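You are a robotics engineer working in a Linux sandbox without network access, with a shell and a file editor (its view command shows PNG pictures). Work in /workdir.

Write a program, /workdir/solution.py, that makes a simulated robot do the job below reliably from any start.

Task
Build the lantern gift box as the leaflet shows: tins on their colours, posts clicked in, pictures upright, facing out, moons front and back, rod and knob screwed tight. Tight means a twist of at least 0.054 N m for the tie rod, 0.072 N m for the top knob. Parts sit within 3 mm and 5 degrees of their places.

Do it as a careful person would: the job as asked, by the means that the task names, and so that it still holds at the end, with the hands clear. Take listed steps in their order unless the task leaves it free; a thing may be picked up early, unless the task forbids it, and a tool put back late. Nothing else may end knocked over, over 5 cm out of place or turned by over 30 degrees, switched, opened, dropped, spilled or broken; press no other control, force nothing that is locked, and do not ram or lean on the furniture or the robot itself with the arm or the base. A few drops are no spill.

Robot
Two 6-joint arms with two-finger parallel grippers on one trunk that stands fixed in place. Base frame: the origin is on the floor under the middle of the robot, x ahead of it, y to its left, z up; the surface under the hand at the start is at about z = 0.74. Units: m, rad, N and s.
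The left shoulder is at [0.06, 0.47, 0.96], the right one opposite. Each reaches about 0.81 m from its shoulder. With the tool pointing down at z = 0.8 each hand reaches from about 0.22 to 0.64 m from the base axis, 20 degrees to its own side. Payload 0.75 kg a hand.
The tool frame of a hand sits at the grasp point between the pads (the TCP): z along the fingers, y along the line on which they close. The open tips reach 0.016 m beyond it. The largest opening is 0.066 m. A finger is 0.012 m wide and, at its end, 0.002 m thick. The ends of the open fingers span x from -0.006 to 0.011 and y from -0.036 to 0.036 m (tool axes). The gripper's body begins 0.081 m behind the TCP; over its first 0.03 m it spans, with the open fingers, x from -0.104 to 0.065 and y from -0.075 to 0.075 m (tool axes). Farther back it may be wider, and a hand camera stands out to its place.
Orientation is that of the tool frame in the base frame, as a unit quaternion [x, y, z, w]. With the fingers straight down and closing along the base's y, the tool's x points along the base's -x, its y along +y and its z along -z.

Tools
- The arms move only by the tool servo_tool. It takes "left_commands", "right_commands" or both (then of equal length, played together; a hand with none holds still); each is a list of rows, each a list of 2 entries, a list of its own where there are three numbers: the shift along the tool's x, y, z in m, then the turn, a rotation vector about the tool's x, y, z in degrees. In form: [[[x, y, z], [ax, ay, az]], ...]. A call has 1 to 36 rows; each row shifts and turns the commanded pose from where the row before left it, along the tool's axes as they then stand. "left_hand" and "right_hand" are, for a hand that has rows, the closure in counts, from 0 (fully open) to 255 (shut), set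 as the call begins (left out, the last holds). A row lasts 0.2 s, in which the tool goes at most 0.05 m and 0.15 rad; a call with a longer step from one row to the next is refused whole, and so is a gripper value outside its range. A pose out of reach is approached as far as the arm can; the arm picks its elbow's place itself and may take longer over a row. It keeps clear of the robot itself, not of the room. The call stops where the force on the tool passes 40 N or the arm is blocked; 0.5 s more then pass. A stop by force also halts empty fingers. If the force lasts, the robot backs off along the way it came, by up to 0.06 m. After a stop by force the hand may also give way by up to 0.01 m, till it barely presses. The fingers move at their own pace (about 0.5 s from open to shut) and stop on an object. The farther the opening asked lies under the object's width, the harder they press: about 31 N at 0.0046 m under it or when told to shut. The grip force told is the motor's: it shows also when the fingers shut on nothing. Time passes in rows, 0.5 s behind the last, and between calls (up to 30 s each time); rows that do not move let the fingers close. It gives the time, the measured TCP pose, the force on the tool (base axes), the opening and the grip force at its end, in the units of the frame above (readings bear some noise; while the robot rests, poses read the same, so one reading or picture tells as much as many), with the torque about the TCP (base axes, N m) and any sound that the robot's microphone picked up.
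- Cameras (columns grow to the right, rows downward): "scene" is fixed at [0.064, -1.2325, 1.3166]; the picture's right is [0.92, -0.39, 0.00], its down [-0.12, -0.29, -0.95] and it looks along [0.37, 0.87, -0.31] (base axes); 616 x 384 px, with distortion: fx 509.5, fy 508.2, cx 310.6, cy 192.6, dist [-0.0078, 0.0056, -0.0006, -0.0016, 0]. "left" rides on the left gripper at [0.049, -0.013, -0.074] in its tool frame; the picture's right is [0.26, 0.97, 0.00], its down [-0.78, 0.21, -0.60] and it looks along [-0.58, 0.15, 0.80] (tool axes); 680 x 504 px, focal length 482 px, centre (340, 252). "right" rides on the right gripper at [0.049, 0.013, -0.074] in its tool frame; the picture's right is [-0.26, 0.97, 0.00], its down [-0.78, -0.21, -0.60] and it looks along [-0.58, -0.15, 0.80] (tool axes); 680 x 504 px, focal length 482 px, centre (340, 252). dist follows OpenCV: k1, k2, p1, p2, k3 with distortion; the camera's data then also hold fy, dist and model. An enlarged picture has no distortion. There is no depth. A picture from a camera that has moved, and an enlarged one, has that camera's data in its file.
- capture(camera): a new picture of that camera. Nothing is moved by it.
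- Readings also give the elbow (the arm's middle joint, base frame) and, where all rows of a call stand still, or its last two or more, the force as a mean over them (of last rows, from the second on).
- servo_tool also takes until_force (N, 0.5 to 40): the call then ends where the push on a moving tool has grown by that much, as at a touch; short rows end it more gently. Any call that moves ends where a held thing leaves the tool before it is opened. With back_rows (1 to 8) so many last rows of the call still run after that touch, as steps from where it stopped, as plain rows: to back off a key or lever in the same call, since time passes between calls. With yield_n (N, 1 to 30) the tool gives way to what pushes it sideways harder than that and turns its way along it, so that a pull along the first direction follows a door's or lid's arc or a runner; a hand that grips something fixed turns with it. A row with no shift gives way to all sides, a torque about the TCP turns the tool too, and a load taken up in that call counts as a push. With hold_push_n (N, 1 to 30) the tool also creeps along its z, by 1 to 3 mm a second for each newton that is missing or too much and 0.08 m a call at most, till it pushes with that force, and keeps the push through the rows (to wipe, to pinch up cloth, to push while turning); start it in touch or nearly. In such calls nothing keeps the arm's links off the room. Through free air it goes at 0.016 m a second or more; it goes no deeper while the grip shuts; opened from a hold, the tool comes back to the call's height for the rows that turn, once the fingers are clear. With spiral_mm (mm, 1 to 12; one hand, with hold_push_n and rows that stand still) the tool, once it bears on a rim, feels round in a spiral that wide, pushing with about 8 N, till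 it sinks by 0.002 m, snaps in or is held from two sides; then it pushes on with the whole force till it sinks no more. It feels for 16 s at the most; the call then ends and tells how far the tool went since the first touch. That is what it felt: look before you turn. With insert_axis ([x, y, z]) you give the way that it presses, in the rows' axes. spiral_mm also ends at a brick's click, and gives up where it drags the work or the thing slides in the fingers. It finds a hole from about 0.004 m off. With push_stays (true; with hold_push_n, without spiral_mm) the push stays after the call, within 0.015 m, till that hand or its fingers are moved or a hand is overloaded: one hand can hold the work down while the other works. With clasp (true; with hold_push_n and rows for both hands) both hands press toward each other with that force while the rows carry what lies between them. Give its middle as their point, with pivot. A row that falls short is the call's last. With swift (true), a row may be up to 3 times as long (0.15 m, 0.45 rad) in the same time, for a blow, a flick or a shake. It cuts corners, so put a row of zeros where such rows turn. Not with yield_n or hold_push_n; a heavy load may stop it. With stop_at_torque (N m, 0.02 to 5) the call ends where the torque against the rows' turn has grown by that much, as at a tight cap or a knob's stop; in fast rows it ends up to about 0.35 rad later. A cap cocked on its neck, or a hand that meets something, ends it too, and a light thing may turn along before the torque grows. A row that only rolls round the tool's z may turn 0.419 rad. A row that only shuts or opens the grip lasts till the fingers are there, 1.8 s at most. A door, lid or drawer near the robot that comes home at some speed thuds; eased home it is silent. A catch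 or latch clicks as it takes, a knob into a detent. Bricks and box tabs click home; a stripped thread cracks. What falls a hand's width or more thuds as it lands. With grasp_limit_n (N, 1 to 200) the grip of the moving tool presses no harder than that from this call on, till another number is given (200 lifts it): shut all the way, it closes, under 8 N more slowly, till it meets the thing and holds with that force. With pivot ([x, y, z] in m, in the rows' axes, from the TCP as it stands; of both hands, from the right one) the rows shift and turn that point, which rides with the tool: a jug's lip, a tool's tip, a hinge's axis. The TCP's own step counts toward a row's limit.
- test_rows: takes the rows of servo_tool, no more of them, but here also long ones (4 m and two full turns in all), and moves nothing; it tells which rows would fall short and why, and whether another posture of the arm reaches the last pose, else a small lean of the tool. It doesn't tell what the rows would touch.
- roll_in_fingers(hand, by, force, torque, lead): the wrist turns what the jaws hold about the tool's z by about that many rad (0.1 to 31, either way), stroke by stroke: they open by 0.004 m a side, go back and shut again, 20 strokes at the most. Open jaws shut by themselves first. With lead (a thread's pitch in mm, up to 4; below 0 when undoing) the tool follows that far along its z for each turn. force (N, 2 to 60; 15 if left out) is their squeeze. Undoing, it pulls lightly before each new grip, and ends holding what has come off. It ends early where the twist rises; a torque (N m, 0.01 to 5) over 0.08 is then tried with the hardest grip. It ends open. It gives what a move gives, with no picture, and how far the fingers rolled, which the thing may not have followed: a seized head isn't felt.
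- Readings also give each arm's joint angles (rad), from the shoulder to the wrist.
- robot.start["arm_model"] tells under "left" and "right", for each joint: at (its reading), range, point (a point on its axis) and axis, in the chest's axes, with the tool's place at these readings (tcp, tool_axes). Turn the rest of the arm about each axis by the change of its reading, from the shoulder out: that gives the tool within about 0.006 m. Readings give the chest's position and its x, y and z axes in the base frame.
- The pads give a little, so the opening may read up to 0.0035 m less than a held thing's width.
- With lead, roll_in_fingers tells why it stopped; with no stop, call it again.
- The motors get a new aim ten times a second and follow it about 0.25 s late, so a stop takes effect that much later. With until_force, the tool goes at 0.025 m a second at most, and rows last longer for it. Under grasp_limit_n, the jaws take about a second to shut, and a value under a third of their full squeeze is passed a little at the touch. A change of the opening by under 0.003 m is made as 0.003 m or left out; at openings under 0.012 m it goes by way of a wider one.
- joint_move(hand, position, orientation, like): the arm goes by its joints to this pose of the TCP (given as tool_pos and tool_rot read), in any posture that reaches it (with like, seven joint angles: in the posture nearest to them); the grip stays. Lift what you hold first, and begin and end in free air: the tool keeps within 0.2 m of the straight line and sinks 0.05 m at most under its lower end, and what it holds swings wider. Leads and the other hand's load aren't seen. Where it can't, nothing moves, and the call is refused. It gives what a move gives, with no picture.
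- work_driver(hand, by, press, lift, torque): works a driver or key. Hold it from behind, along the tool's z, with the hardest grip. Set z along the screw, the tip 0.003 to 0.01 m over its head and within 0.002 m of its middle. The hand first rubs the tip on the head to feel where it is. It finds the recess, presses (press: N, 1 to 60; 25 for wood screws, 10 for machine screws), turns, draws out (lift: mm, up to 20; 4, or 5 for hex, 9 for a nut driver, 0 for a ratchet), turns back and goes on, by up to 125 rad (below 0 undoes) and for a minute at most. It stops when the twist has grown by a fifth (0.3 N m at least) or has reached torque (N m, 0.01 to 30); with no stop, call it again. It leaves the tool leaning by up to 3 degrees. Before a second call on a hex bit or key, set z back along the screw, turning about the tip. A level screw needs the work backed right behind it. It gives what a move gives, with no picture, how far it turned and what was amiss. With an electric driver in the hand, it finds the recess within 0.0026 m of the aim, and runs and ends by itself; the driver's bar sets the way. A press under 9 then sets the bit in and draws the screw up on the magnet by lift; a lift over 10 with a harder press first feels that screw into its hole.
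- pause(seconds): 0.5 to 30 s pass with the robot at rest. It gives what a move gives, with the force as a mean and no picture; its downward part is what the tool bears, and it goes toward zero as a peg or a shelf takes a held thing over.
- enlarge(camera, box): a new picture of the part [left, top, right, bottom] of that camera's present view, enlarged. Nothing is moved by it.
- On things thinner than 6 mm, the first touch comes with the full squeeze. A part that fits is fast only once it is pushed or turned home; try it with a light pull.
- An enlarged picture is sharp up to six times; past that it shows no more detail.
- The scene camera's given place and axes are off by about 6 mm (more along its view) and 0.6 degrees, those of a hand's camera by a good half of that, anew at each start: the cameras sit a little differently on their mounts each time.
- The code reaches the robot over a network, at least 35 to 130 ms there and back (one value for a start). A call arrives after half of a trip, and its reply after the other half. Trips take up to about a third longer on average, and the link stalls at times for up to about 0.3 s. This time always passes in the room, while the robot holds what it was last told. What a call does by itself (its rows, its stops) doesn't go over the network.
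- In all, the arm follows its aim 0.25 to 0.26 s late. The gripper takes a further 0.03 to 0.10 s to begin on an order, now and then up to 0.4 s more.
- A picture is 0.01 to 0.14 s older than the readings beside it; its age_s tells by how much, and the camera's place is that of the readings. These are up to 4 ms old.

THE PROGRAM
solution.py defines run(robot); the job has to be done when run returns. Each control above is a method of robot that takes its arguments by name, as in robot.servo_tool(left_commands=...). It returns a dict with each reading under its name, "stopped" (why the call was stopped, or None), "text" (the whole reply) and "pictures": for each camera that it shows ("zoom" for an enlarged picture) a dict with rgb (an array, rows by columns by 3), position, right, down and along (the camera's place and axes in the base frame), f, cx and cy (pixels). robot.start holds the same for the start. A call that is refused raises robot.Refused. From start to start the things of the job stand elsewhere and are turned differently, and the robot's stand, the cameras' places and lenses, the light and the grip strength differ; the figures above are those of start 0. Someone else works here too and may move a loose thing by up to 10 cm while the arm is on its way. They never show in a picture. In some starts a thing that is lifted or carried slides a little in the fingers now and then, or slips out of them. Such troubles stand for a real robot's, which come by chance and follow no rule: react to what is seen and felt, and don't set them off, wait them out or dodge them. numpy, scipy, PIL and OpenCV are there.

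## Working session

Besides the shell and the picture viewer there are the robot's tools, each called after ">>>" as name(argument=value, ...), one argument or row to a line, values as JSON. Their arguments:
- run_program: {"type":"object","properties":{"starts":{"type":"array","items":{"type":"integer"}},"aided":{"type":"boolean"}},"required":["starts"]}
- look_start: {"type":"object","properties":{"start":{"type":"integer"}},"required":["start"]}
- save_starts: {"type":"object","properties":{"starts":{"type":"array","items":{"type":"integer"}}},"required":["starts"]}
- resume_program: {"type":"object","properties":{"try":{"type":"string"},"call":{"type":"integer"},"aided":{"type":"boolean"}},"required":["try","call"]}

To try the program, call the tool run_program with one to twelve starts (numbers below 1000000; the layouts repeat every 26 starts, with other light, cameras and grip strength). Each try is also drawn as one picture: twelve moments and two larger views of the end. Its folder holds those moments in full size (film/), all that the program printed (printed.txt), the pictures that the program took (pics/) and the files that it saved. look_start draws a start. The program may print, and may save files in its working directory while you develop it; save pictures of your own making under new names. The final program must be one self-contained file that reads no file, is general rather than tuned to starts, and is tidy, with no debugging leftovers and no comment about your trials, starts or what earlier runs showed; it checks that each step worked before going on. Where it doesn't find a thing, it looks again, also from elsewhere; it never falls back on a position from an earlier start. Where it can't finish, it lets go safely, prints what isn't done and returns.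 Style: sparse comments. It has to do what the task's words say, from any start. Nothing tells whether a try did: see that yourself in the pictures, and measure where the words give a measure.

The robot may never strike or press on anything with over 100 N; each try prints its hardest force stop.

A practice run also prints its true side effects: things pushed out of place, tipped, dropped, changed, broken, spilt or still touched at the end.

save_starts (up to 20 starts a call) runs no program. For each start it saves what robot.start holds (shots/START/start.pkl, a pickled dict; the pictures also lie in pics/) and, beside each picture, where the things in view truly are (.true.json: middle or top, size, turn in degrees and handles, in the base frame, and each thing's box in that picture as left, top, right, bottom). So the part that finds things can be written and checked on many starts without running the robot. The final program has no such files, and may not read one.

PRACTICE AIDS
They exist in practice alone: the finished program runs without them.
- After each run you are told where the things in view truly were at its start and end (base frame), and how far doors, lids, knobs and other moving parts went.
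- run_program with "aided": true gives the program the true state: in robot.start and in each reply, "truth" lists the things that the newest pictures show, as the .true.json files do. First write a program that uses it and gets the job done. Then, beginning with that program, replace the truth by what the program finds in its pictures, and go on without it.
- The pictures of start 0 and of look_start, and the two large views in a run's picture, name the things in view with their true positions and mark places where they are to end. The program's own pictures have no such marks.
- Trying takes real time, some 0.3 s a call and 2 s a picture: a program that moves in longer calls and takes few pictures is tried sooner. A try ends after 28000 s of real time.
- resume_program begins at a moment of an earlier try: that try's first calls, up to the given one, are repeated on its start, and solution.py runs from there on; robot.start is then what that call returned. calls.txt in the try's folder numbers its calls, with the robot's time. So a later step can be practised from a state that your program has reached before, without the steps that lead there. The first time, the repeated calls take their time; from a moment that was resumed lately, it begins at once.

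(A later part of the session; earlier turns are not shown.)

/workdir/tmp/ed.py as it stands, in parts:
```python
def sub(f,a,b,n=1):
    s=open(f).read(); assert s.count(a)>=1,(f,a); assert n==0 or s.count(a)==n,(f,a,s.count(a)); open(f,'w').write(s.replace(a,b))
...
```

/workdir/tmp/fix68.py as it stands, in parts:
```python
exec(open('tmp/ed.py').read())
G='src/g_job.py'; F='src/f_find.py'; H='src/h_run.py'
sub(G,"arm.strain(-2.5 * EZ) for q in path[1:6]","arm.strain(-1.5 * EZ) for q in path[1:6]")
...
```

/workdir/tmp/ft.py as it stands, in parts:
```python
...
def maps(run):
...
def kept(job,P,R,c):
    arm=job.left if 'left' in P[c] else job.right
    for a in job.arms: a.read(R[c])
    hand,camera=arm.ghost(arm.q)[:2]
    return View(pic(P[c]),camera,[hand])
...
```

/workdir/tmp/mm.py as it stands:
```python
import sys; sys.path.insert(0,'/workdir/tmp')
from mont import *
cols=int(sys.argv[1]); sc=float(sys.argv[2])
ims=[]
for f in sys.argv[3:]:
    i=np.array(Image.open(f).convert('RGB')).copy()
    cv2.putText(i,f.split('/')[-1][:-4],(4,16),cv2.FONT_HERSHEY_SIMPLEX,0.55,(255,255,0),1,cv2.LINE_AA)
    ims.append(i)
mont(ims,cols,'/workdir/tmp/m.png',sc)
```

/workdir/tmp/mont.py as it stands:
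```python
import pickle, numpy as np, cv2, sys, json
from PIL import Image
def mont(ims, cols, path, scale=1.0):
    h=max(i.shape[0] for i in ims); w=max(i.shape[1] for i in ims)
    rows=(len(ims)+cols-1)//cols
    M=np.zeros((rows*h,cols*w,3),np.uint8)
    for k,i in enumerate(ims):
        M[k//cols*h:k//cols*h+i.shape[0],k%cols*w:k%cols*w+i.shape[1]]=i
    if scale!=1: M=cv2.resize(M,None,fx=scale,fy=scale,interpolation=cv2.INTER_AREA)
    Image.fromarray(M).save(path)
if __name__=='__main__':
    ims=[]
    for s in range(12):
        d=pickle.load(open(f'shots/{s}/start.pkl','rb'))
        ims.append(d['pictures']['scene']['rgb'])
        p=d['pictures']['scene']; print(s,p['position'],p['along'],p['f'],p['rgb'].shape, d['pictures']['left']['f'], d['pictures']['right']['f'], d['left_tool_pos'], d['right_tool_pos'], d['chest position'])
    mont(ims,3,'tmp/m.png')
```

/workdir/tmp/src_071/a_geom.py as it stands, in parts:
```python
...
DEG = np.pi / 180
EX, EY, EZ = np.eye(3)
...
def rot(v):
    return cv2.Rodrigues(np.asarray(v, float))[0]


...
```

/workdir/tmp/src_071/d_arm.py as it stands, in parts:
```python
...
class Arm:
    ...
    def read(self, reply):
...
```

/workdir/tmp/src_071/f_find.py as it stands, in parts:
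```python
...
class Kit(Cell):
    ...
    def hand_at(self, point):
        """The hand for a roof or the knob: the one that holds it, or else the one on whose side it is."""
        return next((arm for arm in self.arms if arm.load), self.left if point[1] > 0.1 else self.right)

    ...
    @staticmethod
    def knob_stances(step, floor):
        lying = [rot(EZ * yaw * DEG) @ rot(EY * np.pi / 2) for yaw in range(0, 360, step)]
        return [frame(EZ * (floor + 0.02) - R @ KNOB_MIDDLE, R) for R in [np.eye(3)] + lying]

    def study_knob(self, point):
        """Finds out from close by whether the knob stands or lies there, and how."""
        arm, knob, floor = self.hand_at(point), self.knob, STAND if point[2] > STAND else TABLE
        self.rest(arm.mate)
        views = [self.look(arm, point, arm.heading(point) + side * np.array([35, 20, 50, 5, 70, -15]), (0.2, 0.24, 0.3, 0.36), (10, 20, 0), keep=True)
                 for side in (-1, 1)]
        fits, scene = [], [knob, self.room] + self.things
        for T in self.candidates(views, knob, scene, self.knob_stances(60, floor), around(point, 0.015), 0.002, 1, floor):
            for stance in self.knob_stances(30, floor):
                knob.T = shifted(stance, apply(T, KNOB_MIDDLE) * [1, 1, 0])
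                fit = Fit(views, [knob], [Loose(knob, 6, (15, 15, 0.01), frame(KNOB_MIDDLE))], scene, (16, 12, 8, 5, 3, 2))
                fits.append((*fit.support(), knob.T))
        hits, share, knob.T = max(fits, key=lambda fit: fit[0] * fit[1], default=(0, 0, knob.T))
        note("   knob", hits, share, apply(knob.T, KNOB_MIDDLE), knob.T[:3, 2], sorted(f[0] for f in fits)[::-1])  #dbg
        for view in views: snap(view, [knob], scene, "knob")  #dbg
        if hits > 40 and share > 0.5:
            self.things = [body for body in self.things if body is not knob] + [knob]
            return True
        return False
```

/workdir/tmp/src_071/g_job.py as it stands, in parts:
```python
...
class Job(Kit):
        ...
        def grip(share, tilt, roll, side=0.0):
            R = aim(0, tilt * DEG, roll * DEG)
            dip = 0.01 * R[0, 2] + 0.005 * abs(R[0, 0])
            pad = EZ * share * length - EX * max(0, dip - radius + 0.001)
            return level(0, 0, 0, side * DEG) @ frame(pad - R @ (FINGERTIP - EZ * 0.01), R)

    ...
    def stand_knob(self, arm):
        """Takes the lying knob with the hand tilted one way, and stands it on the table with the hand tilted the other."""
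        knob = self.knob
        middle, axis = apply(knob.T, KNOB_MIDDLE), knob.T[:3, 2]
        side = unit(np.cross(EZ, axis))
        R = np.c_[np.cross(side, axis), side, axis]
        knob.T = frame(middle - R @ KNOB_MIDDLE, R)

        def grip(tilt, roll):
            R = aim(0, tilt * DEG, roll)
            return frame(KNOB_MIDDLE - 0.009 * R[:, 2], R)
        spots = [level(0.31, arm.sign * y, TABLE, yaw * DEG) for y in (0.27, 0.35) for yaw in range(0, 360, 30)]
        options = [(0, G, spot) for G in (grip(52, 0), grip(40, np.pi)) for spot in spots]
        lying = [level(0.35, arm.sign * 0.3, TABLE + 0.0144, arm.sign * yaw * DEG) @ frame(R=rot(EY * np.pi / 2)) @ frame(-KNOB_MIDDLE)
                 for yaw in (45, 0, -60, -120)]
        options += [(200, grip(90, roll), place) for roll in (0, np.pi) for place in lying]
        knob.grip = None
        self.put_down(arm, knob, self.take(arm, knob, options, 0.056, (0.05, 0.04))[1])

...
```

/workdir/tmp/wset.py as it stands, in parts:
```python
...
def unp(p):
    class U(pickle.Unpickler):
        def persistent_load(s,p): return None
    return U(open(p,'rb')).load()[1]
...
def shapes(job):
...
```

```bash
cd /workdir; cat src/c_parts.py; cat src/e_cell.py
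```

```text
# ---------------------------------------------------------------- the kit and the grippers (mm)

TABLE, STAND = 0.74, 0.833
FEET = 0.002  # under the base (m)
CORNERS = ((1, 1), (-1, 1), (-1, -1), (1, -1))
DECK, WELL, WELL_DEPTH, SOCKET, STUD = 30.0, 29.0, 14.0, 66.0, 9.5
TIN_HEIGHT, POST_HEIGHT, TENON, ROD_HEIGHT, PANEL_HEIGHT = 84.0, 144.0, 14.0, 214.0, 128.0
KNOB_HEIGHT, KNOB_SEAT, RACK_TOP, TRAY_TOP = 35.5, 204.0, 27.0, 9.0
PANEL_HALF = 0.0622  # mean of half its width and half its height (m)
KNOB_MIDDLE = EZ * 0.02  # of its head (m)
FINGERTIP = np.array([0.0033, 0.0, 0.0141])  # in the tool frame (m)
# half width of eaves and skirt, height of eaves, half width, foot and top of the collar
LARGE_ROOF, SMALL_ROOF = (93.9, 80, 8.2, 21.8, 29.9, 52.0), (53.8, 27, 5.3, 15.8, 21.0, 35.1)
BLOSSOMS = ((-2.25, 38.7), (-22.5, 48.65), (24.6, 51.0), (0.0, 78.85), (-26.9, 99.15))
TIN_SLOTS = [(-75, y, 17) for y in (-102, -34, 34, 102)]
POST_SLOTS = [(0, y, 13) for y in (-104, -52, 0, 52)]
ROD_SLOT = (0, 104, 5)
PANEL_SLOTS = [(x, y, 11) for x in (80, 140) for y in (-68, 68)]


def square(half, z, x=0.0, y=0.0):
    return [(x + a * half, y + b * half, z) for a, b in CORNERS]


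def quarters():
    return [rot(EZ * k * np.pi / 2) for k in range(4)]


def ring(half, z, n=4):
    return [R @ (half, t, z) for R in quarters() for t in np.linspace(-half, half, n, endpoint=False)]


def column(z0, z1, n):
    return [(0, 0, z) for z in np.linspace(z0, z1, n)]


def base_shape():
    S = Shape().box((-85, -85, 0), (85, 85, DECK))
    S.mark("red", ring(78, DECK) + ring(55, DECK, 2)).mark("red", ring(100, DECK / 2), -1)
    S.mark("red", square(WELL, DECK - WELL_DEPTH), -3).mark("vivid", square(WELL, DECK - WELL_DEPTH), 6)
    S.outline(square(85, DECK), EZ, RED)
    for R in quarters():
        S.line(R @ (85, -85, 0), R @ (85, 85, 0), EZ, R @ EX, contrast=RED)
        S.line(R @ (85, 85, 0), R @ (85, 85, DECK), R @ (-1, -1, 0), R @ EX, R @ EY, RED)
    for a, b in CORNERS:
        S.outline(square(6.25, DECK, a * SOCKET, b * SOCKET), EZ, RED, hole=True)
        S.circle(np.array([a * WELL, b * WELL, DECK]), 20.73, RED, hole=True)
    S.bore("tin", square(WELL, DECK - WELL_DEPTH), DECK, 21).bore("post", square(SOCKET, DECK - TENON), DECK, 9)
    return S.lathe([(3, DECK), (3, DECK + 8), (2, DECK + 9)], GOLD)


def rack_shape():
    S = Shape().box((-110, -140, 0), (170, 140, RACK_TOP), ANY)
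    for x, y, _ in TIN_SLOTS:
        S.circle(np.array([x, y, RACK_TOP]), 21.5, ANY, hole=True)
    S.bore("tin", TIN_SLOTS, RACK_TOP, 21.5).bore("post", POST_SLOTS, RACK_TOP, 9).bore("rod", [ROD_SLOT], RACK_TOP, 7)
    return S.bore("panel", PANEL_SLOTS, RACK_TOP, 3, 121)


def tin_shape():
    S = Shape().lathe([(20, 0.4), (20, TIN_HEIGHT - 0.4)], ANY).mark("vivid", square(9, TIN_HEIGHT) + column(40, 60, 2))
    S.circle(EZ * (TIN_HEIGHT - 0.4), 19.7, ANY, rim=True)
    S.circle(EZ * 0.4, 19.7, ANY, normal=-EZ, rim=True)
    return S.band(20.1, 21.2, 23.4).band(20.1, 63.3, 65.5)


def post_shape():
    S = Shape().box((-8.87, -8.87, TENON), (8.87, 8.87, POST_HEIGHT - 0.15), DARK)
    S.box((-5.87, -5.87, 0.15), (5.87, 5.87, TENON), GOLD).mark("dark", column(50, 130, 6))
    for R in quarters():
        S.line(R @ (5.25, -2.4, POST_HEIGHT), R @ (5.25, 2.4, POST_HEIGHT), R @ -EX, EZ, contrast=GOLD)
        for s in (-1, 1):
            S.line(R @ (2.4, 2.4 * s, POST_HEIGHT), R @ (5.25, 2.4 * s, POST_HEIGHT), R @ EY * -s, EZ, contrast=GOLD)
            S.line(R @ (8.9, 2.35 * s, TENON + 2), R @ (8.9, 2.35 * s, POST_HEIGHT - 2), R @ EY * -s, R @ (0.06, s, 0), R @ (-1, s, 0), GOLD)
    return S


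def rod_shape():
    S = Shape().lathe([(5.9, 0), (5.9, 197.5), (3, 201.5)], ANY).lathe([(2.9, 201.5), (2.9, 212.5)], GOLD)
    S.circle(EZ * 0, 5.7, ANY, normal=-EZ, rim=True)
    S.circle(EZ * (ROD_HEIGHT - 0.5), 2, GOLD, rim=True)
    return S.mark("gold", column(50, 190, 8))


def panel_shape(picture=None):
    S = Shape().box((-1.5, -60.4, 0), (1.5, 60.4, PANEL_HEIGHT), ANY)

    def arc(y, z, r, angles, contrast):
        out = np.c_[0 * angles, np.cos(angles * DEG), np.sin(angles * DEG)]
        S.samples((-1.5, y, z) + r * out, np.cross(EX, out), -out, -EX, ANY, contrast)
    for s in (-1, 1):
        S.line((-1.5, 56.3 * s, 2), (-1.5, 56.3 * s, PANEL_HEIGHT - 2), EY * s, -EX, contrast=GOLD)
    if picture == "blossoms":
        for (y, z), petal in itertools.product(BLOSSOMS, range(36, 360, 72)):
            arc(y + 5.4 * np.cos(petal * DEG), z + 5.4 * np.sin(petal * DEG), 4.2, petal + np.linspace(-55, 55, 7), RED)
        return S
    if picture == "moon":
        arc(-2.25, 82.3, 27, np.arange(0, 360, 2), WARM)
    for half, margin, hole in ((53, 4.5, False), (51.3, 6.2, True)):
        S.outline([(-1.5, a * half, margin if b < 0 else PANEL_HEIGHT - margin) for a, b in CORNERS], -EX, WARM, hole)
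    return S


def roof_shape(half, skirt, eave, collar, foot, top):
    S = Shape().solid(square(half, eave) + square(half, eave + 3.8) + square(collar, 0.7 * foot + 0.3 * eave))
    S.box((-collar, -collar, eave), (collar, collar, top)).box((-skirt, -skirt, 0), (skirt, skirt, eave))
    for R in quarters():
        out = R @ EX
        S.line(R @ (half, -half, eave + 3.8), R @ (half, half, eave + 3.8), -out, EZ + 0.12 * out, contrast=RED)
        S.line(R @ (half, -half, eave), R @ (half, half, eave), EZ, out, contrast=WARM)
        S.line(R @ (collar, -collar, foot), R @ (collar, collar, foot), EZ, out, contrast=GOLD)
        S.line(R @ (collar, -collar, top), R @ (collar, collar, top), -EZ, out, contrast=GOLD)
        S.line(R @ (collar, collar, foot), R @ (collar, collar, top), R @ (-1, -1, 0), out, R @ EY, GOLD)
    S.outline(square(6.85, top), EZ, RED, hole=True)
    return S.mark("red", ring(half - 7, eave + 4) + ring(collar + 14, foot - 8, 2)).mark("red", ring(half + 9, eave), -1)


def knob_shape():
    S = Shape().lathe([(10.8, 0.2), (10.8, 13.6)], GOLD).lathe([(14.4, 13.6), (14.4, 26.2), (1.5, KNOB_HEIGHT)], GOLD)
    S.circle(EZ * 0.2, 10.8, GOLD, normal=-EZ, rim=True)
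    S.circle(EZ * 13.6, 14.4, GOLD, normal=-EZ, rim=True)
    S.circle(EZ * 26.2, 14.4, GOLD, rim=True)
    return S.mark("gold", column(3, 30, 4) + square(6, 20)).mark("gold", ring(24, 17, 2) + column(-20, 54, 2), -0.6)


@functools.lru_cache(None)
def hand_shape(opening):
    """Fingers and gripper body in the tool frame."""
    S = Shape()
    for s in (-1, 1):
        def at(*p):
            return (np.reshape(p, (-1, 3)) + [0, opening / 2, 0]) * [1, s, 1]
        A, B, C, E, F = at(8.2, -0.4, 14.1, -1.5, -0.4, 14.1, -20.85, 5, -38.5, 8.05, 2.35, 14.1, 18.6, 24.9, -38.5)
        S.solid(np.vstack([A, B, C, E, F, at(-1.5, 2.3, 14.1, 18.6, 5, -38.5, -20.8, 25, -38.5,
                                             -30, 8, -65, -30, 28, -65, 19, 8, -81, 19, 28, -81, -26, 8, -81, -26, 28, -81)]))
        S.solid(np.vstack([at(x, y, z) for y in (6, 28) for x, z in ((17, -38), (26, -44), (30, -53), (27, -63), (17, -67))]))
        for a, b, share in ((A, B, 1), (B, C, 0.6), (E, F, 0.5)):
            S.line(a, a + share * (b - a), (A + B + C + F) / 4 - a, 0.5 * EX - EZ, contrast=DARK)
    S.box((-24, -76, -103), (24, 76, -81)).box((-30, -32, -215), (40, 32, -103))
    return S.box((-105, -26, -145), (-30, 26, -86)).box((24, -22, -106), (62, 22, -88))


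def camera_shape():
    return Shape().box((-9, -9, -19), (9, 9, -1))


def link_shape():
    return Shape().box((-35, -35, -25), (35, 35, 330))


def room_shape():
    """The robot's stand, the leaflet with the wall behind it, and the end of the table that others use."""
    S = Shape().box((-300, -800, 786), (178, 800, 836)).box((750, -800, 600), (1000, 800, 1300))
    return S.box((280, 520, 600), (750, 900, 900))
# ---------------------------------------------------------------- moving about and looking

class Cell:
    """Both arms and the things around them."""

    def __init__(self, robot):
        self.left, self.right = self.arms = Arm(robot, "left"), Arm(robot, "right")
        self.left.mate, self.right.mate = self.right, self.left
        self.calibration = Calibration(self.arms)
        self.room = Body("room", room_shape())
        self.things = []
        self.dice, self.stray = np.random.default_rng(0), 0.0

    @property
    def scene(self):
        return [self.room] + self.things + self.left.bodies + self.right.bodies

    def gap(self, arm, q, ignore=(), opening=None, limit=0.03, load=True, ghosts=()):
        """How near the arm, at these joint angles, and its load come to anything else."""
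        T, points, axes = arm.chain.walk(q)
        hand = arm.hand.shape if opening is None else hand_shape(round(opening / MM))
        clouds = [apply(T, hand.skin), apply(T @ arm.camera.T, arm.camera.shape.skin)]
        if load and arm.load is not None:
            clouds.append(apply(T @ arm.load.T, arm.load.shape.skin))
        clouds += [apply(pose, link.shape.skin[::3]) for pose, link in zip(arm.link_poses(points, axes), arm.links)]
        others = [b for b in [*self.things, self.room, *arm.mate.bodies, *ghosts] if b is not arm.load and b not in ignore]
        poses = [b.pose for b in others]
        middles = np.array([apply(pose, b.shape.ball[0]) for b, pose in zip(others, poses)])
        radii = np.array([b.shape.ball[1] for b in others])
        for P in clouds:
            lo, hi = P.min(0), P.max(0)
            limit = min(limit, lo[2] - TABLE)
            apart = np.linalg.norm(np.maximum(0, np.maximum(lo - middles, middles - hi)), axis=1) - radii
            for i in np.flatnonzero(apart < limit + 0.02):
                more = 0.015 if others[i] in arm.mate.bodies or others[i] in ghosts else 0.0
                limit = others[i].shape.gap(apply(inv(poses[i]), P), limit + more) - more
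        return limit

    def room_for(self, body, pose, limit):
        """How near a body would come to other things at this pose."""
        return min(other.shape.gap(apply(inv(other.pose) @ pose, body.shape.skin), limit)
                   for other in self.things + [self.room] if not other.rides_on(body))

    def whim(self):
        """Breaks near ties another way each time that a step is tried again."""
        return 0.15 * self.stray * self.dice.uniform()

    def route(self, arm, goal, margin=0.022):
        """A joint path to the goal that keeps clear of everything."""
        start = arm.q
        ends = [(arm.chain.pose(q)[:3, 3], self.gap(arm, q)) for q in (start, goal)]
        if min(self.gap(arm, goal, self.things), 0.01) < min(self.gap(arm, goal, self.things + arm.mate.bodies), 0.01):
            return None

        def leg(a, b):
            n = int(np.abs((b - a) * [0.6, 0.6, 0.5, 0.3, 0.3, 0.14]).sum() / 0.03) + 1
            return [a + (b - a) * (k + 1) / n for k in range(n)]

        @functools.lru_cache(None)
        def free(a, b):
            path = leg(np.array(a), np.array(b))
            for q in path[1::2] + path[::2]:
                p = arm.chain.pose(q)[:3, 3]
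                need = min([margin] + [gap - 0.3 * abs(gap) - 0.001 + 0.15 * norm((p - end) * [1, 1, 0.2]) for end, gap in ends])
                if self.gap(arm, q, limit=margin + 1e-6) < need:
                    return False
            return True

        def raised(q, height, aside=(0, 0, 0)):
            T = shifted(arm.chain.pose(q), EZ * height + aside)
            inward = unit((arm.chain.shoulder - T[:3, 3]) * [1, 1, 0])
            upright = frame(T[:3, 3], swing(T[:3, 2], -EZ) @ T[:3, :3])
            for back, righted in itertools.product(np.arange(0, 0.2, 0.01), (0, 0.5, 1) if arm.chain.stretch(T) < 0.9 else (0,)):
                found = arm.chain.solve(shifted(blend(T, upright, righted), inward * back), q[5])
                if found is not None:
                    return found
            return q

        def ways():
            yield []
            heights = (0, 0.05, 0.1, 0.16, 0.23)
            for a, b in sorted(itertools.product(heights, heights), key=sum)[1:]:
                yield [raised(q, h) for q, h in ((start, a), (goal, b)) if h]
            for n in range(240):
                (a, b, c), asides = self.dice.choice(heights, 3), self.dice.normal(0, 0.09, (3, 3)) * [1, 1, 0]
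                middle = raised(start + self.dice.uniform() * (goal - start), c, asides[2])
                yield [raised(start, a, asides[0] * a * n / 30), middle, raised(goal, b, asides[1] * b * n / 30)]

        for vias in ways():
            stops = [start] + vias + [goal]
            if all(free(tuple(a), tuple(b)) for a, b in zip(stops, stops[1:])):
                return list(zip(stops, stops[1:]))
        return None

    def back_off(self, arm):
        """Lifts the hand, and what it holds, straight up till it is clear."""
        path = [arm.q]
        while len(path) < 22 and self.gap(arm, path[-1], arm.mate.bodies) < 0.011:
            q = arm.chain.solve(shifted(arm.pose, EZ * 0.01 * len(path)), arm.q[5], 0.99)
            if q is None:
                break
            path.append(q)
        if len(path) > 1:
            arm.follow(path[1:], still=2)

    def rest(self, arm):
        goal = arm.solve(frame((0.3, 0.4 * arm.sign, 1.08), aim(-0.2 * arm.sign)), np.zeros(6))
        if np.abs(goal - arm.q).max() > 0.08:
            self.travel(arm, goal, 0, False)

    def travel(self, arm, goal, still=3, make_way=True):
        if goal is arm.q:
            return
        legs, path = self.route(arm, goal), []
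        if legs is None and make_way:
            self.rest(arm.mate)
            legs = self.route(arm, goal) or self.route(arm, goal, 0.012)
        if legs is None:
            raise Trouble(f"no free way for the {arm.side} arm")
        for a, b in legs:
            poses = [arm.chain.pose(a + (b - a) * s) for s in np.linspace(0, 1, 7)]
            n = int(6 * max(np.linalg.norm(untwist(inv(A) @ B).reshape(2, 3) / [[0.04], [0.125]], axis=1).max()
                            for A, B in zip(poses, poses[1:]))) + 1
            path += [a + (b - a) * (k + 1) / n for k in range(n)] + [b]
        if arm.follow(path, still=still):
            raise Trouble(f"the {arm.side} arm met something on its way")

    def viewpoint(self, arm, points, azimuths, distances=(0.27,), tilts=(10, 0, 25, 40), hidden=(), ghosts=(), stay=False):
        """Joint angles from which the arm's camera sees most of the points, for the first azimuths that serve."""
        points = np.reshape(points, (-1, 3))
        hand = Body("hand", arm.hand.shape)
        lens = View({"rgb": np.zeros((504, 680, 3), np.uint8), "f": 482.0, "cx": 340.0, "cy": 252.0}, Body("lens", None, arm.camera.T, hand))
        blockers = [b for b in [hand, self.room, *self.things, *arm.mate.bodies] if b not in hidden and b is not arm.load]
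        options = [(0.0, arm.q)] if stay and norm(arm.camera.place - points.mean(0)) < max(distances) else []
        for (i, azimuth), (j, distance), (k, tilt) in itertools.product(*map(enumerate, (azimuths, distances, tilts))):
            R = aim((azimuth + self.stray) * DEG, tilt * DEG)
            q = arm.chain.solve(frame(points.mean(0) - R @ apply(arm.camera.T, EZ * distance), R), 0.0, 0.97)
            if q is not None:
                options.append((0.05 + 0.15 * i / len(azimuths) + 0.04 * j + 0.01 * k, q))
        best = (-np.inf, None)
        for cost, q in sorted(options, key=lambda o: o[0]):
            if 1 - cost > best[0]:
                hand.T = arm.chain.pose(q)
                score = (lens.clear(points, blockers, margin=0.002) & lens.inside(lens.project(points), 35)).mean() - cost
                if score > best[0] and self.gap(arm, q, ghosts=ghosts) >= 0.022:
                    best = (score, q)
        if best[1] is None:
            raise NoView(f"the {arm.side} hand finds no place to look from")
        note("   viewpoint", round(best[0], 2), best[1] is arm.q, (arm.chain.pose(best[1]) @ arm.camera.T)[:3, 2:].T)  #dbg
        return best[1]

    def candidates(self, views, body, scene, stances, region, step, count=3, floor=TABLE):
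        """The poses within a region where the pictures' colours suit the body, and what stands in it, best."""
        parts = [part for part in self.family(body) if part is not body] + [body]
        marks = [(colour, apply(inv(body.pose) @ part.pose, P), weight) for part in parts for colour, P, weight in part.shape.marks]
        if not marks:
            return
        (x0, x1), (y0, y1) = region
        places = np.array(list(itertools.product(np.arange(x0, x1, step), np.arange(y0, y1, step), [0.0])))
        others = [other for other in scene if other not in parts]
        score = sum(view.scan(marks, others, stances, places, floor + 0.03) for view in views) / len(views)
        for other in others:
            if other in self.things:
                score[:, other.shape.distances(apply(inv(other.pose), places + EZ * (floor + 0.02))) < 0.4 * body.shape.ball[1]] = -1
        for _ in range(count):
            k, i = np.unravel_index(score.argmax(), score.shape)
            note("   candidate", body.name, round(score[k, i], 2), places[i] + stances[k][:3, 3], round(yaw_of(stances[k]) / DEG))  #dbg
            if score[k, i] < 0.15:
                return
            yield shifted(stances[k], places[i])
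            score[:, np.linalg.norm(places - places[i], axis=1) < 3 * step] = -1

    def sift(self, views, part, colour, scene, count=4):
        """Scores and poses of a part, in any posture, where the pictures show its colour within its outline and not around it."""
        dice, middle, (P, weight) = self.dice, part.shape.core, part.shape.probes
        corners = np.vstack([hull.points for hull in part.shape.hulls]) - middle
        frees = [view.unhidden([body for body in scene if body is not part], TABLE + 0.036) for view in views]

        def floor(R):
            return TABLE - (R[:, 2] @ corners.T).min(1)

        def rate(R, p, blur):
            points, height = P @ R.transpose(0, 2, 1) + p[:, None], p[:, 2] - floor(R)
            votes = [view.sample(view.project(points), free * view.vote(colour, blur)) @ weight for view, free in zip(views, frees)]
            return np.mean(votes, 0) - 20 * np.maximum(-height, 0) - 4 * np.maximum(height - 0.032, 0)
        seeds = []
        for view, free in zip(views, frees):
            chance = np.maximum(free * view.vote(colour), 1e-9).ravel().astype(float)
            rows, columns = np.unravel_index(dice.choice(len(chance), 6000, p=chance / chance.sum()), free.shape)
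            R = Rotation.from_euler("ZY", np.c_[dice.uniform(0, 360, 6000), dice.uniform(-30, 200, 6000).clip(0, 90)], True).as_matrix()
            seeds.append((R, view.onto(np.c_[columns, rows], (floor(R) + dice.choice([0, 0.029], 6000))[:, None])))
        R, p = (np.concatenate(x) for x in zip(*seeds))
        best = np.argsort(-rate(R, p, 6))[:200]
        for scale in np.geomspace(12, 1.5, 14):
            R, p = np.repeat(R[best], 30, 0), np.repeat(p[best], 30, 0)
            step = dice.normal(0, spread(scale, scale), (len(p), 6)) * (dice.random((len(p), 6)) < 0.4) * (np.arange(len(p)) % 30 > 0)[:, None]
            R, p = R @ Rotation.from_rotvec(step[:, 3:]).as_matrix(), p + (R @ step[:, :3, None])[..., 0]
            score = rate(R, p, max(2, scale / 2))
            best = score.reshape(-1, 30).argmax(1) + np.arange(0, len(p), 30)
        found = []
        for i in best[np.argsort(-score[best])]:
            T = frame(p[i] - R[i] @ middle, R[i])
            if score[i] > 0.08 and len(found) < count and all(norm(p[i] - apply(other, middle)) > 0.02 for _, other in found):
                found.append((score[i], T))
        return found

    def align(self, view, body, targets, scene, reach):
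        """Turns a body about the camera so that the targets' edges lie roughly on the picture's."""
        rolls = np.arange(-6, 7, 1.5) * DEG if reach > 45 else (0.0,)
        shift, roll = view.slide(targets, scene, reach, rolls)
        turn = rot(np.array([-shift[1], shift[0], 0]) / view.f) @ rot(EZ * roll)
        camera = view.camera.pose
        body.T = rigid(body.T @ inv(body.pose) @ camera @ frame(R=turn) @ inv(camera) @ body.pose)

    def sight(self, arm, view, body, targets, reach=15, least=0.5, hidden=()):
        """Measures a landmark from the camera and hands that to the calibration."""
        before, scene = body.T.copy(), [other for other in self.scene if other not in hidden]
        self.align(view, body, targets, scene, reach)
        loose = Loose(body, 20, 5, inv(body.pose) @ arm.camera.pose)
        fit = Fit([view], targets, [loose], scene, (12, 8, 5, 3, 2))
        hits, share = fit.support()
        good = hits > 60 and share > least
        note("   sight", arm.side, body.name, hits, round(share, 2), untwist(inv(before) @ body.T) / spread(1, 1))  #dbg
        snap(view, targets, scene, "sight")  #dbg
        moved = norm(body.place - before[:3, 3]) > (np.inf, 0.03, 0.008)[min(self.calibration.count(arm, body), 2)]
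        if good and not moved:
            self.calibration.add(arm, body, fit.covariance(body))
        body.T = before
        if good and moved:
            raise Missing(body)
        return good

    def measure_mount(self, arm, views):
        """Finds the camera's place on the hand from where the open fingers show."""
        before, starts = arm.camera.T, []
        for depth in np.arange(-0.012, 0.013, 0.004):
            arm.camera.T = arm.mount @ frame(EZ * depth)
            shift = np.median([view.slide([arm.hand], [], 60)[0] for view in views], 0)
            starts.append(arm.camera.T @ frame(np.r_[-shift / views[0].f * (0.1 - depth), 0]))
        loose = Loose(arm.camera, (3.5, 3.5, 5), 0.35)
        fit = best_fit(views, [arm.hand], [loose], [], starts, (8, 5, 3, 2, 1.5), 3)
        note("   mount", arm.side, untwist(inv(arm.mount) @ arm.camera.T) / spread(1, 1), fit.support(), fit.fits)  #dbg
        if fit.support()[1] > 0.8:
            self.calibration.mounts[arm] = arm.camera.T.copy(), fit.covariance(arm.camera) + np.diag(spread(0.3, 0.1) ** 2)
        else:
            arm.camera.T = before

    def look(self, arm, points, azimuths, distances, tilts=(10, 0, 25, 40), hidden=(), keep=False):
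        self.travel(arm, self.viewpoint(arm, points, azimuths, distances, tilts, hidden), still=4)
        return arm.capture(keep)

    def choose(self, arm, part, options, opening, lift, release=None, good=0.007):
        """Of the options (cost, tool pose on the part, place for the part), the cheapest that the arm reaches with room to spare."""
        known = {}

        def hover(pose):
            """Around a lying part the fingertips may come right down to the table."""
            return 0.006 if pose[2, 2] < 0.5 else 0.0

        def check(T, low, height, opening, ignore=()):
            key = T.tobytes()
            if key not in known:
                poses = [arm.chain.solve(shifted(T, EZ * h), 0.0, 0.98) for h in (low, height)]
                known[key] = None
                if all(q is not None for q in poses):
                    strain = 8 * abs(poses[0][3]) + 5 * abs(poses[0][5]) + 500 * max(0, arm.chain.stretch(shifted(T, EZ * height)) - 0.95)
                    known[key] = strain, functools.cache(lambda: min(self.gap(arm, q, [*ignore, *arm.mate.bodies], opening, good, load=False)
                                                                     for q in (poses[0], (3 * poses[0] + poses[1]) / 4)))
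            return known[key]

        ranked = []
        for cost, G, place in options:
            pick = check(part.pose @ G, hover(part.pose), lift[0], opening)
            put = pick and (place is None and (0.0, lambda: good) or check(place @ G, hover(place), lift[1], release or opening, (part,)))
            if put:
                ranked.append((cost + pick[0] + put[0], pick[1], put[1], G, place))
        best = (np.inf, None)
        for cost, pick, put, G, place in sorted(ranked, key=lambda o: o[0]):
            if cost >= best[0]:
                break
            if cost + 10000 * (good - pick()) < best[0]:
                room = min(pick(), put())
                cost += 10000 * (good - room) + 1000 * (room < 0.001)
                if room > 0.001 - 0.0003 * abs(self.stray) and cost < best[0]:
                    best = (cost, (G, place))
                    chosen = (round(cost), round(room / MM, 1), len(ranked))  #dbg
        if best[1] is None:
            raise NoGrip(f"no way to take the {part.name}")
        note("   choose", part.name, chosen, "pick z", (part.pose @ best[1][0])[:3, 2], "at", best[1][0][:3, 3] / MM)  #dbg
        return best[1]

    def family(self, body, but=()):
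        return [other for other in self.things if other.rides_on(body) and other.name not in but]

    def watch(self, arm, part, floor=0.0):
        """Fits a held part and the box to both hands' pictures, also on the guess that either has slid; gives how well the part fits."""
        views, base, scene = [arm.mate.capture(), arm.capture()], self.base, self.scene
        self.calibration.forget(base)
        base.T = level(*base.place, yaw_of(base.T))
        box, before = self.family(base, ("tin", "panel")), (part.T, base.T)
        in_hand = Loose(part, (4, 0.8, 4), (1.2, 4, 0.8), inv(part.T) @ frame(EZ * 0.008))
        on_table = [Loose(base, (3, 3, 1), (0.2, 0.2, 2)), Loose(arm.mate.hand, 1, 0.2)]
        best_fit(views, box, on_table, scene, [base.T] + on_table[0].guesses(views, box, scene, (14, 14, 0), (0, 0, 7), 7))
        starts = [part.T] + in_hand.guesses(views, [part], scene, (7, 0, 7), (0, 6, 0), 6, 2)
        part.T = shifted(part.T, arm.pose[2, :3] * -0.008)
        starts += in_hand.guesses(views, [part], scene, (16, 0, 16), (0, 20, 0), 10, 3)
        lowest = (base.pose @ part.goal)[2, 3] + floor - 0.003
        best_fit(views, [part], [in_hand], scene, starts, possible=lambda: part.place[2] > lowest)
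        fit = Fit(views, [part] + box, [in_hand] + on_table, scene, (5, 3, 2))
        box_share, part_share = fit.support(box)[1], fit.support([part])[1]
        self.stats = [fit.support([part], v) for v in views], fit.support([part]), fit.support(box), best_fit.fits  #dbg
        note("   watch", part.name, [(h, round(s, 2)) for b in ([part], box) for v in views for h, s in [fit.support(b, v)]], best_fit.fits, untwist(before[0] @ inv(part.T)) / spread(1, 1), untwist(inv(before[1]) @ self.base.T) / spread(1, 1))  #dbg
        for view in views: snap(view, [part] + box, self.scene, "watch")  #dbg
        arm.mate.update()
        if box_share < 0.3:
            part.T, base.T = before
            raise Missing(base)
        return part_share
```

```bash
cd /workdir; python tmp/mm.py 3 0.85 runs/071_start143/s0808_153_knob.jpg runs/071_start143/s0808_154_knob.jpg runs/071_start143/s0812_155_knob.jpg runs/071_start145/s0766*seated.jpg $(ls runs/071_start145/s07[6]2*watch.jpg); grep -E "^\[7(4[5-9]|5[0-9]|6[0-9])\]" runs/071_start145/log.txt | cut -c1-200
```

```text
[745]    watch large roof [(207, 0.6), (238, 0.8), (245, 0.76), (0, 0.0)] [4.5, 4.2, 2.4, 3.6, 2.8, 2.7] [-0.1   0.06  0.54  0.12 -0.03  0.14] [-1.76 -1.12  0.28 -0.09 -0.16 -0.16]
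[749]       settle 3 [0.18 0.99 1.29] [0.34 0.12 0.13]
[750]       push [ 0.  0. -6.  0.  0.  0.] [ 0.   0.  -1.5] -> [ 0.73  0.28 -5.84 -0.05 -0.21  0.15] [ 5.7 11.   2. ]
[751]       push [  0.   0. -26.   0.   0.   0.] [ 0.   0.  -1.5] -> [  0.91  -0.55 -19.78  -0.37  -0.41   0.04] [4.5 6.8 1.5]
[752]       push [ -2.57   1.55 -26.     0.     0.     0.  ] [-0.51  0.31 -1.5 ] -> [ -0.67  -0.63 -24.12  -0.53  -0.48   0.08] [ 8.1 13.4  1.4]
[753]       slide [ -0.3   -0.48 -32.55  -0.42  -0.3    0.06] [1.9 1.9 2.6]
[754]       slide [ -0.23  -0.2  -50.     0.47   0.18  -0.11] [0.  0.8 2.1]
[755]       slide [ -0.06  -0.29 -58.99  -0.1    0.17   0.09] [3.3 7.2 0.6]
[756]       slide [  0.    -0.   -71.43   0.06   0.28   0.02] [1.2 0.1 2.2]
[758]    watch large roof [(138, 0.48), (194, 0.75), (82, 0.78), (63, 0.9)] [3.5, 3.3, 2.5, 3.3, 2.5, 1.6] [-0.28 -0.1  -0.24 -0.12  0.18 -0.09] [ 0.87 -1.08  0.79 -0.01 -0.12  0.08]
[759]       push [  0.    0.  -78.8   0.    0.    0. ] [ 0.   0.  -1.5] -> [ -0.36   0.78 -82.92   0.23   0.45  -0.09] [-1.5 -3.6  2.9]
[760]       push [  0.   0. -84.   0.   0.   0.] [ 0.  0. -3.] -> [  0.14   0.14 -84.04   0.1    0.27   0.25] [-1.8 -2.3  9.8]
[762]    watch large roof [(144, 0.5), (181, 0.72), (62, 0.71), (81, 0.98)] [4.6, 4.3, 4.4, 4.3, -inf, 4.3] [-0.09 -0.05  0.03 -0.12  0.34 -0.08] [-0.29 -0.06  0.48 -0.02 -0.08 -0.13]
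[762]    seen [  0.46   0.17 -84.5   -0.01  -0.11   0.29]
[766]    seated large roof (237, 0.73) [ 0.23  0.5  -2.43  0.04 -0.19  0.13] [-0.04  2.62 -0.61 -0.02 -0.01  0.08]
[766] SAVED step18 real 1409
[766] STEP 18 the small roof
[767]    viewpoint 0.95 False [[ 0.72  0.1  -0.69]
[769]    viewpoint 0.95 False [[ 0.67 -0.28 -0.69]
```

View /workdir/tmp/m.png

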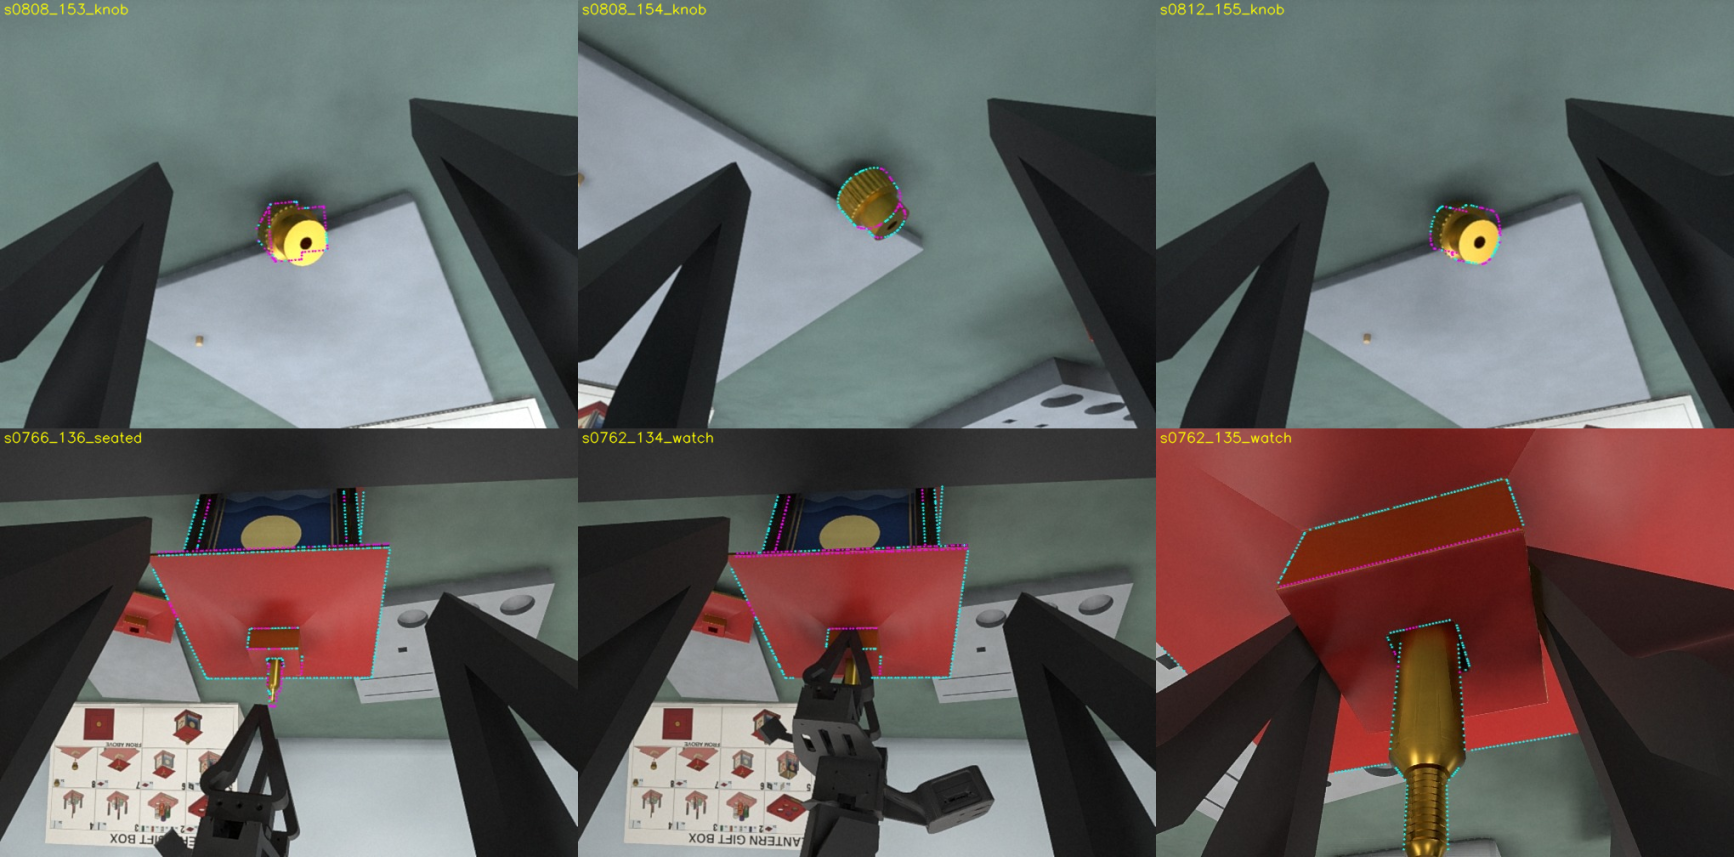

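```bash
cd /workdir; cat > tmp/p1.py <<'EOF'
exec(open('tmp/ed.py').read())
sub('src/f_find.py','''    def knob_stances(step, floor):
        lying = [rot(EZ * yaw * DEG) @ rot(EY * np.pi / 2) for yaw in range(0, 360, step)]''','''    def knob_stances(step, floor, tilts=(90,)):
        lying = [rot(EZ * yaw * DEG) @ rot(EY * tilt * DEG) for tilt in tilts for yaw in range(0, 360, step)]''',1)
sub('src/f_find.py','''            for stance in self.knob_stances(30, floor):''','''            for stance in self.knob_stances(30, floor, (90, 130, 55)):''',1)
sub('src/f_find.py','''self.left if point[1] > 0.1 else self.right)''','''self.left if point[1] > 0.1 + 0.005 * self.stray else self.right)''',1)
EOF
python tmp/p1.py; cat tmp/ft.py; python build.py dev/aided.py dev/full.py; ls runs/071_start143/*.pkl
```

```text
# offline test of study() on recorded pictures: ft.py RUN STEP callA callB x y z
exec(open('/workdir/tmp/wset.py').read())
sys.path.insert(0,'/workdir/tmp')
def maps(run):
    d='/workdir/runs/'+run+'/'
    L=[l.split() for l in open(d+'calls.txt') if l[0].isdigit()]
    files=sorted((f for f in glob.glob(d+'pics/*.png') if not os.path.basename(f).startswith('000_')),key=lambda f:int(os.path.basename(f).split('_')[0]))
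    T=pickle.load(open(d+'trace.pkl','rb')); P={}; R={}; i=k=0
    for w in L:
        n=int(w[0])
        if w[3]=='capture': P[n]=files[k]; k+=1; R[n]=T[i-1][3] if i else None
        else: i+=1; R[n]=T[i-1][3]
    return P,R
def kept(job,P,R,c):
    arm=job.left if 'left' in P[c] else job.right
    for a in job.arms: a.read(R[c])
    hand,camera=arm.ghost(arm.q)[:2]
    return View(pic(P[c]),camera,[hand])
if __name__=='__main__':
    note=print
    run,K=sys.argv[1],int(sys.argv[2]); job=unp(f'/workdir/runs/{run}/step{K}.pkl'); shapes(job); part=part_of(job,K)
    P,R=maps(run); part.attach(None); part.T=shifted(part.T,EZ*.035)
    if len(sys.argv)>5: part.T=level(*map(float,sys.argv[5:9]))
    t=time.time(); print(job.study([kept(job,P,R,int(c)) for c in sys.argv[3:5]],part,part.T),time.time()-t)
    for n,f in enumerate(sorted(glob.glob('s*loose.jpg'))): os.rename(f,f'/workdir/tmp/l{run[-3:]}_{n}.jpg')
runs/071_start143/fail19.pkl
runs/071_start143/found665.pkl
runs/071_start143/found727.pkl
runs/071_start143/found784.pkl
runs/071_start143/step1.pkl
runs/071_start143/step10.pkl
runs/071_start143/step11.pkl
runs/071_start143/step12.pkl
runs/071_start143/step13.pkl
runs/071_start143/step14.pkl
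runs/071_start143/step15.pkl
runs/071_start143/step16.pkl
runs/071_start143/step17.pkl
runs/071_start143/step18.pkl
runs/071_start143/step19.pkl
runs/071_start143/step2.pkl
runs/071_start143/step3.pkl
runs/071_start143/step4.pkl
runs/071_start143/step5.pkl
runs/071_start143/step6.pkl
runs/071_start143/step7.pkl
runs/071_start143/step8.pkl
runs/071_start143/step9.pkl
runs/071_start143/trace.pkl
```

```bash
cd /workdir; cat > tmp/kt.py <<'EOF'
exec(open('/workdir/tmp/ft.py').read().split("if __name__")[0])
note=print
run=sys.argv[1]; job=unp(f'/workdir/runs/{run}/{sys.argv[2]}.pkl'); shapes(job)
P,R=maps(run)
print([c for c in P if abs(c-int(sys.argv[3]))<8])
vs=iter([kept(job,P,R,int(c)) for c in sys.argv[3:5]])
job.look=lambda *a,**k: next(vs); job.rest=lambda a:None
job.things=[b for b in job.things if b is not job.knob]; job.knob.parent=None
t=time.time(); print(job.study_knob(np.array(list(map(float,sys.argv[5:8])))), time.time()-t)
for n,f in enumerate(sorted(glob.glob('s*knob.jpg'))): os.rename(f,f'/workdir/tmp/k{run[-3:]}_{n}.jpg')
EOF
python tmp/kt.py 071_start143 found784 806 808 0.372 -0.298 0.76; python tmp/kt.py 071_start143 found784 782 784 0.472 -0.44 0.76
```

```text
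[802, 804, 806, 808, 810, 812]
   candidate knob 0.95 [ 0.37 -0.3   0.74] 0
   knob 133 0.7150537634408602 [ 0.37 -0.3   0.75] [ 0.23 -0.55 -0.81] [133, 131, 80, 74, 74, 73, 72, 68, 65, 62, 58, 57, 56, 55, 54, 53, 52, 52, 52, 51, 49, 49, 49, 47, 47, 47, 44, 44, 44, 42, 42, 40, 39, 38, 37, 33, 33]
True 1.3020739555358887
[778, 780, 782, 784, 787]
   candidate knob 0.96 [ 0.47 -0.44  0.74] 0
   knob 156 0.8478260869565217 [ 0.47 -0.44  0.76] [ 0.8  -0.59 -0.02] [156, 156, 120, 100, 84, 78, 76, 70, 67, 64, 63, 61, 60, 59, 58, 58, 57, 56, 56, 53, 52, 52, 51, 49, 48, 48, 47, 45, 44, 44, 43, 43, 39, 35, 34, 33, 33]
True 1.4525470733642578
```

```bash
cd /workdir; cat > tmp/p1.py <<'EOF'
exec(open('tmp/ed.py').read())
sub('src/g_job.py','''        options += [(200, grip(90, roll), place) for roll in (0, np.pi) for place in lying]''','''        options += [(110 + tilt, grip(tilt, roll), place) for tilt in (90, 125) for roll in (0, np.pi) for place in lying]''',1)
EOF
python tmp/p1.py; python build.py dev/aided.py dev/full.py && time python dev/dry.py 3 6 2>&1 | tail -6; rm -rf tmp/src_072; cp -r src tmp/src_072
```

```text
3 done 21 791 58
6 done 21 820 39
real	1m37.805s
user	1m35.254s
sys	0m0.336s
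```

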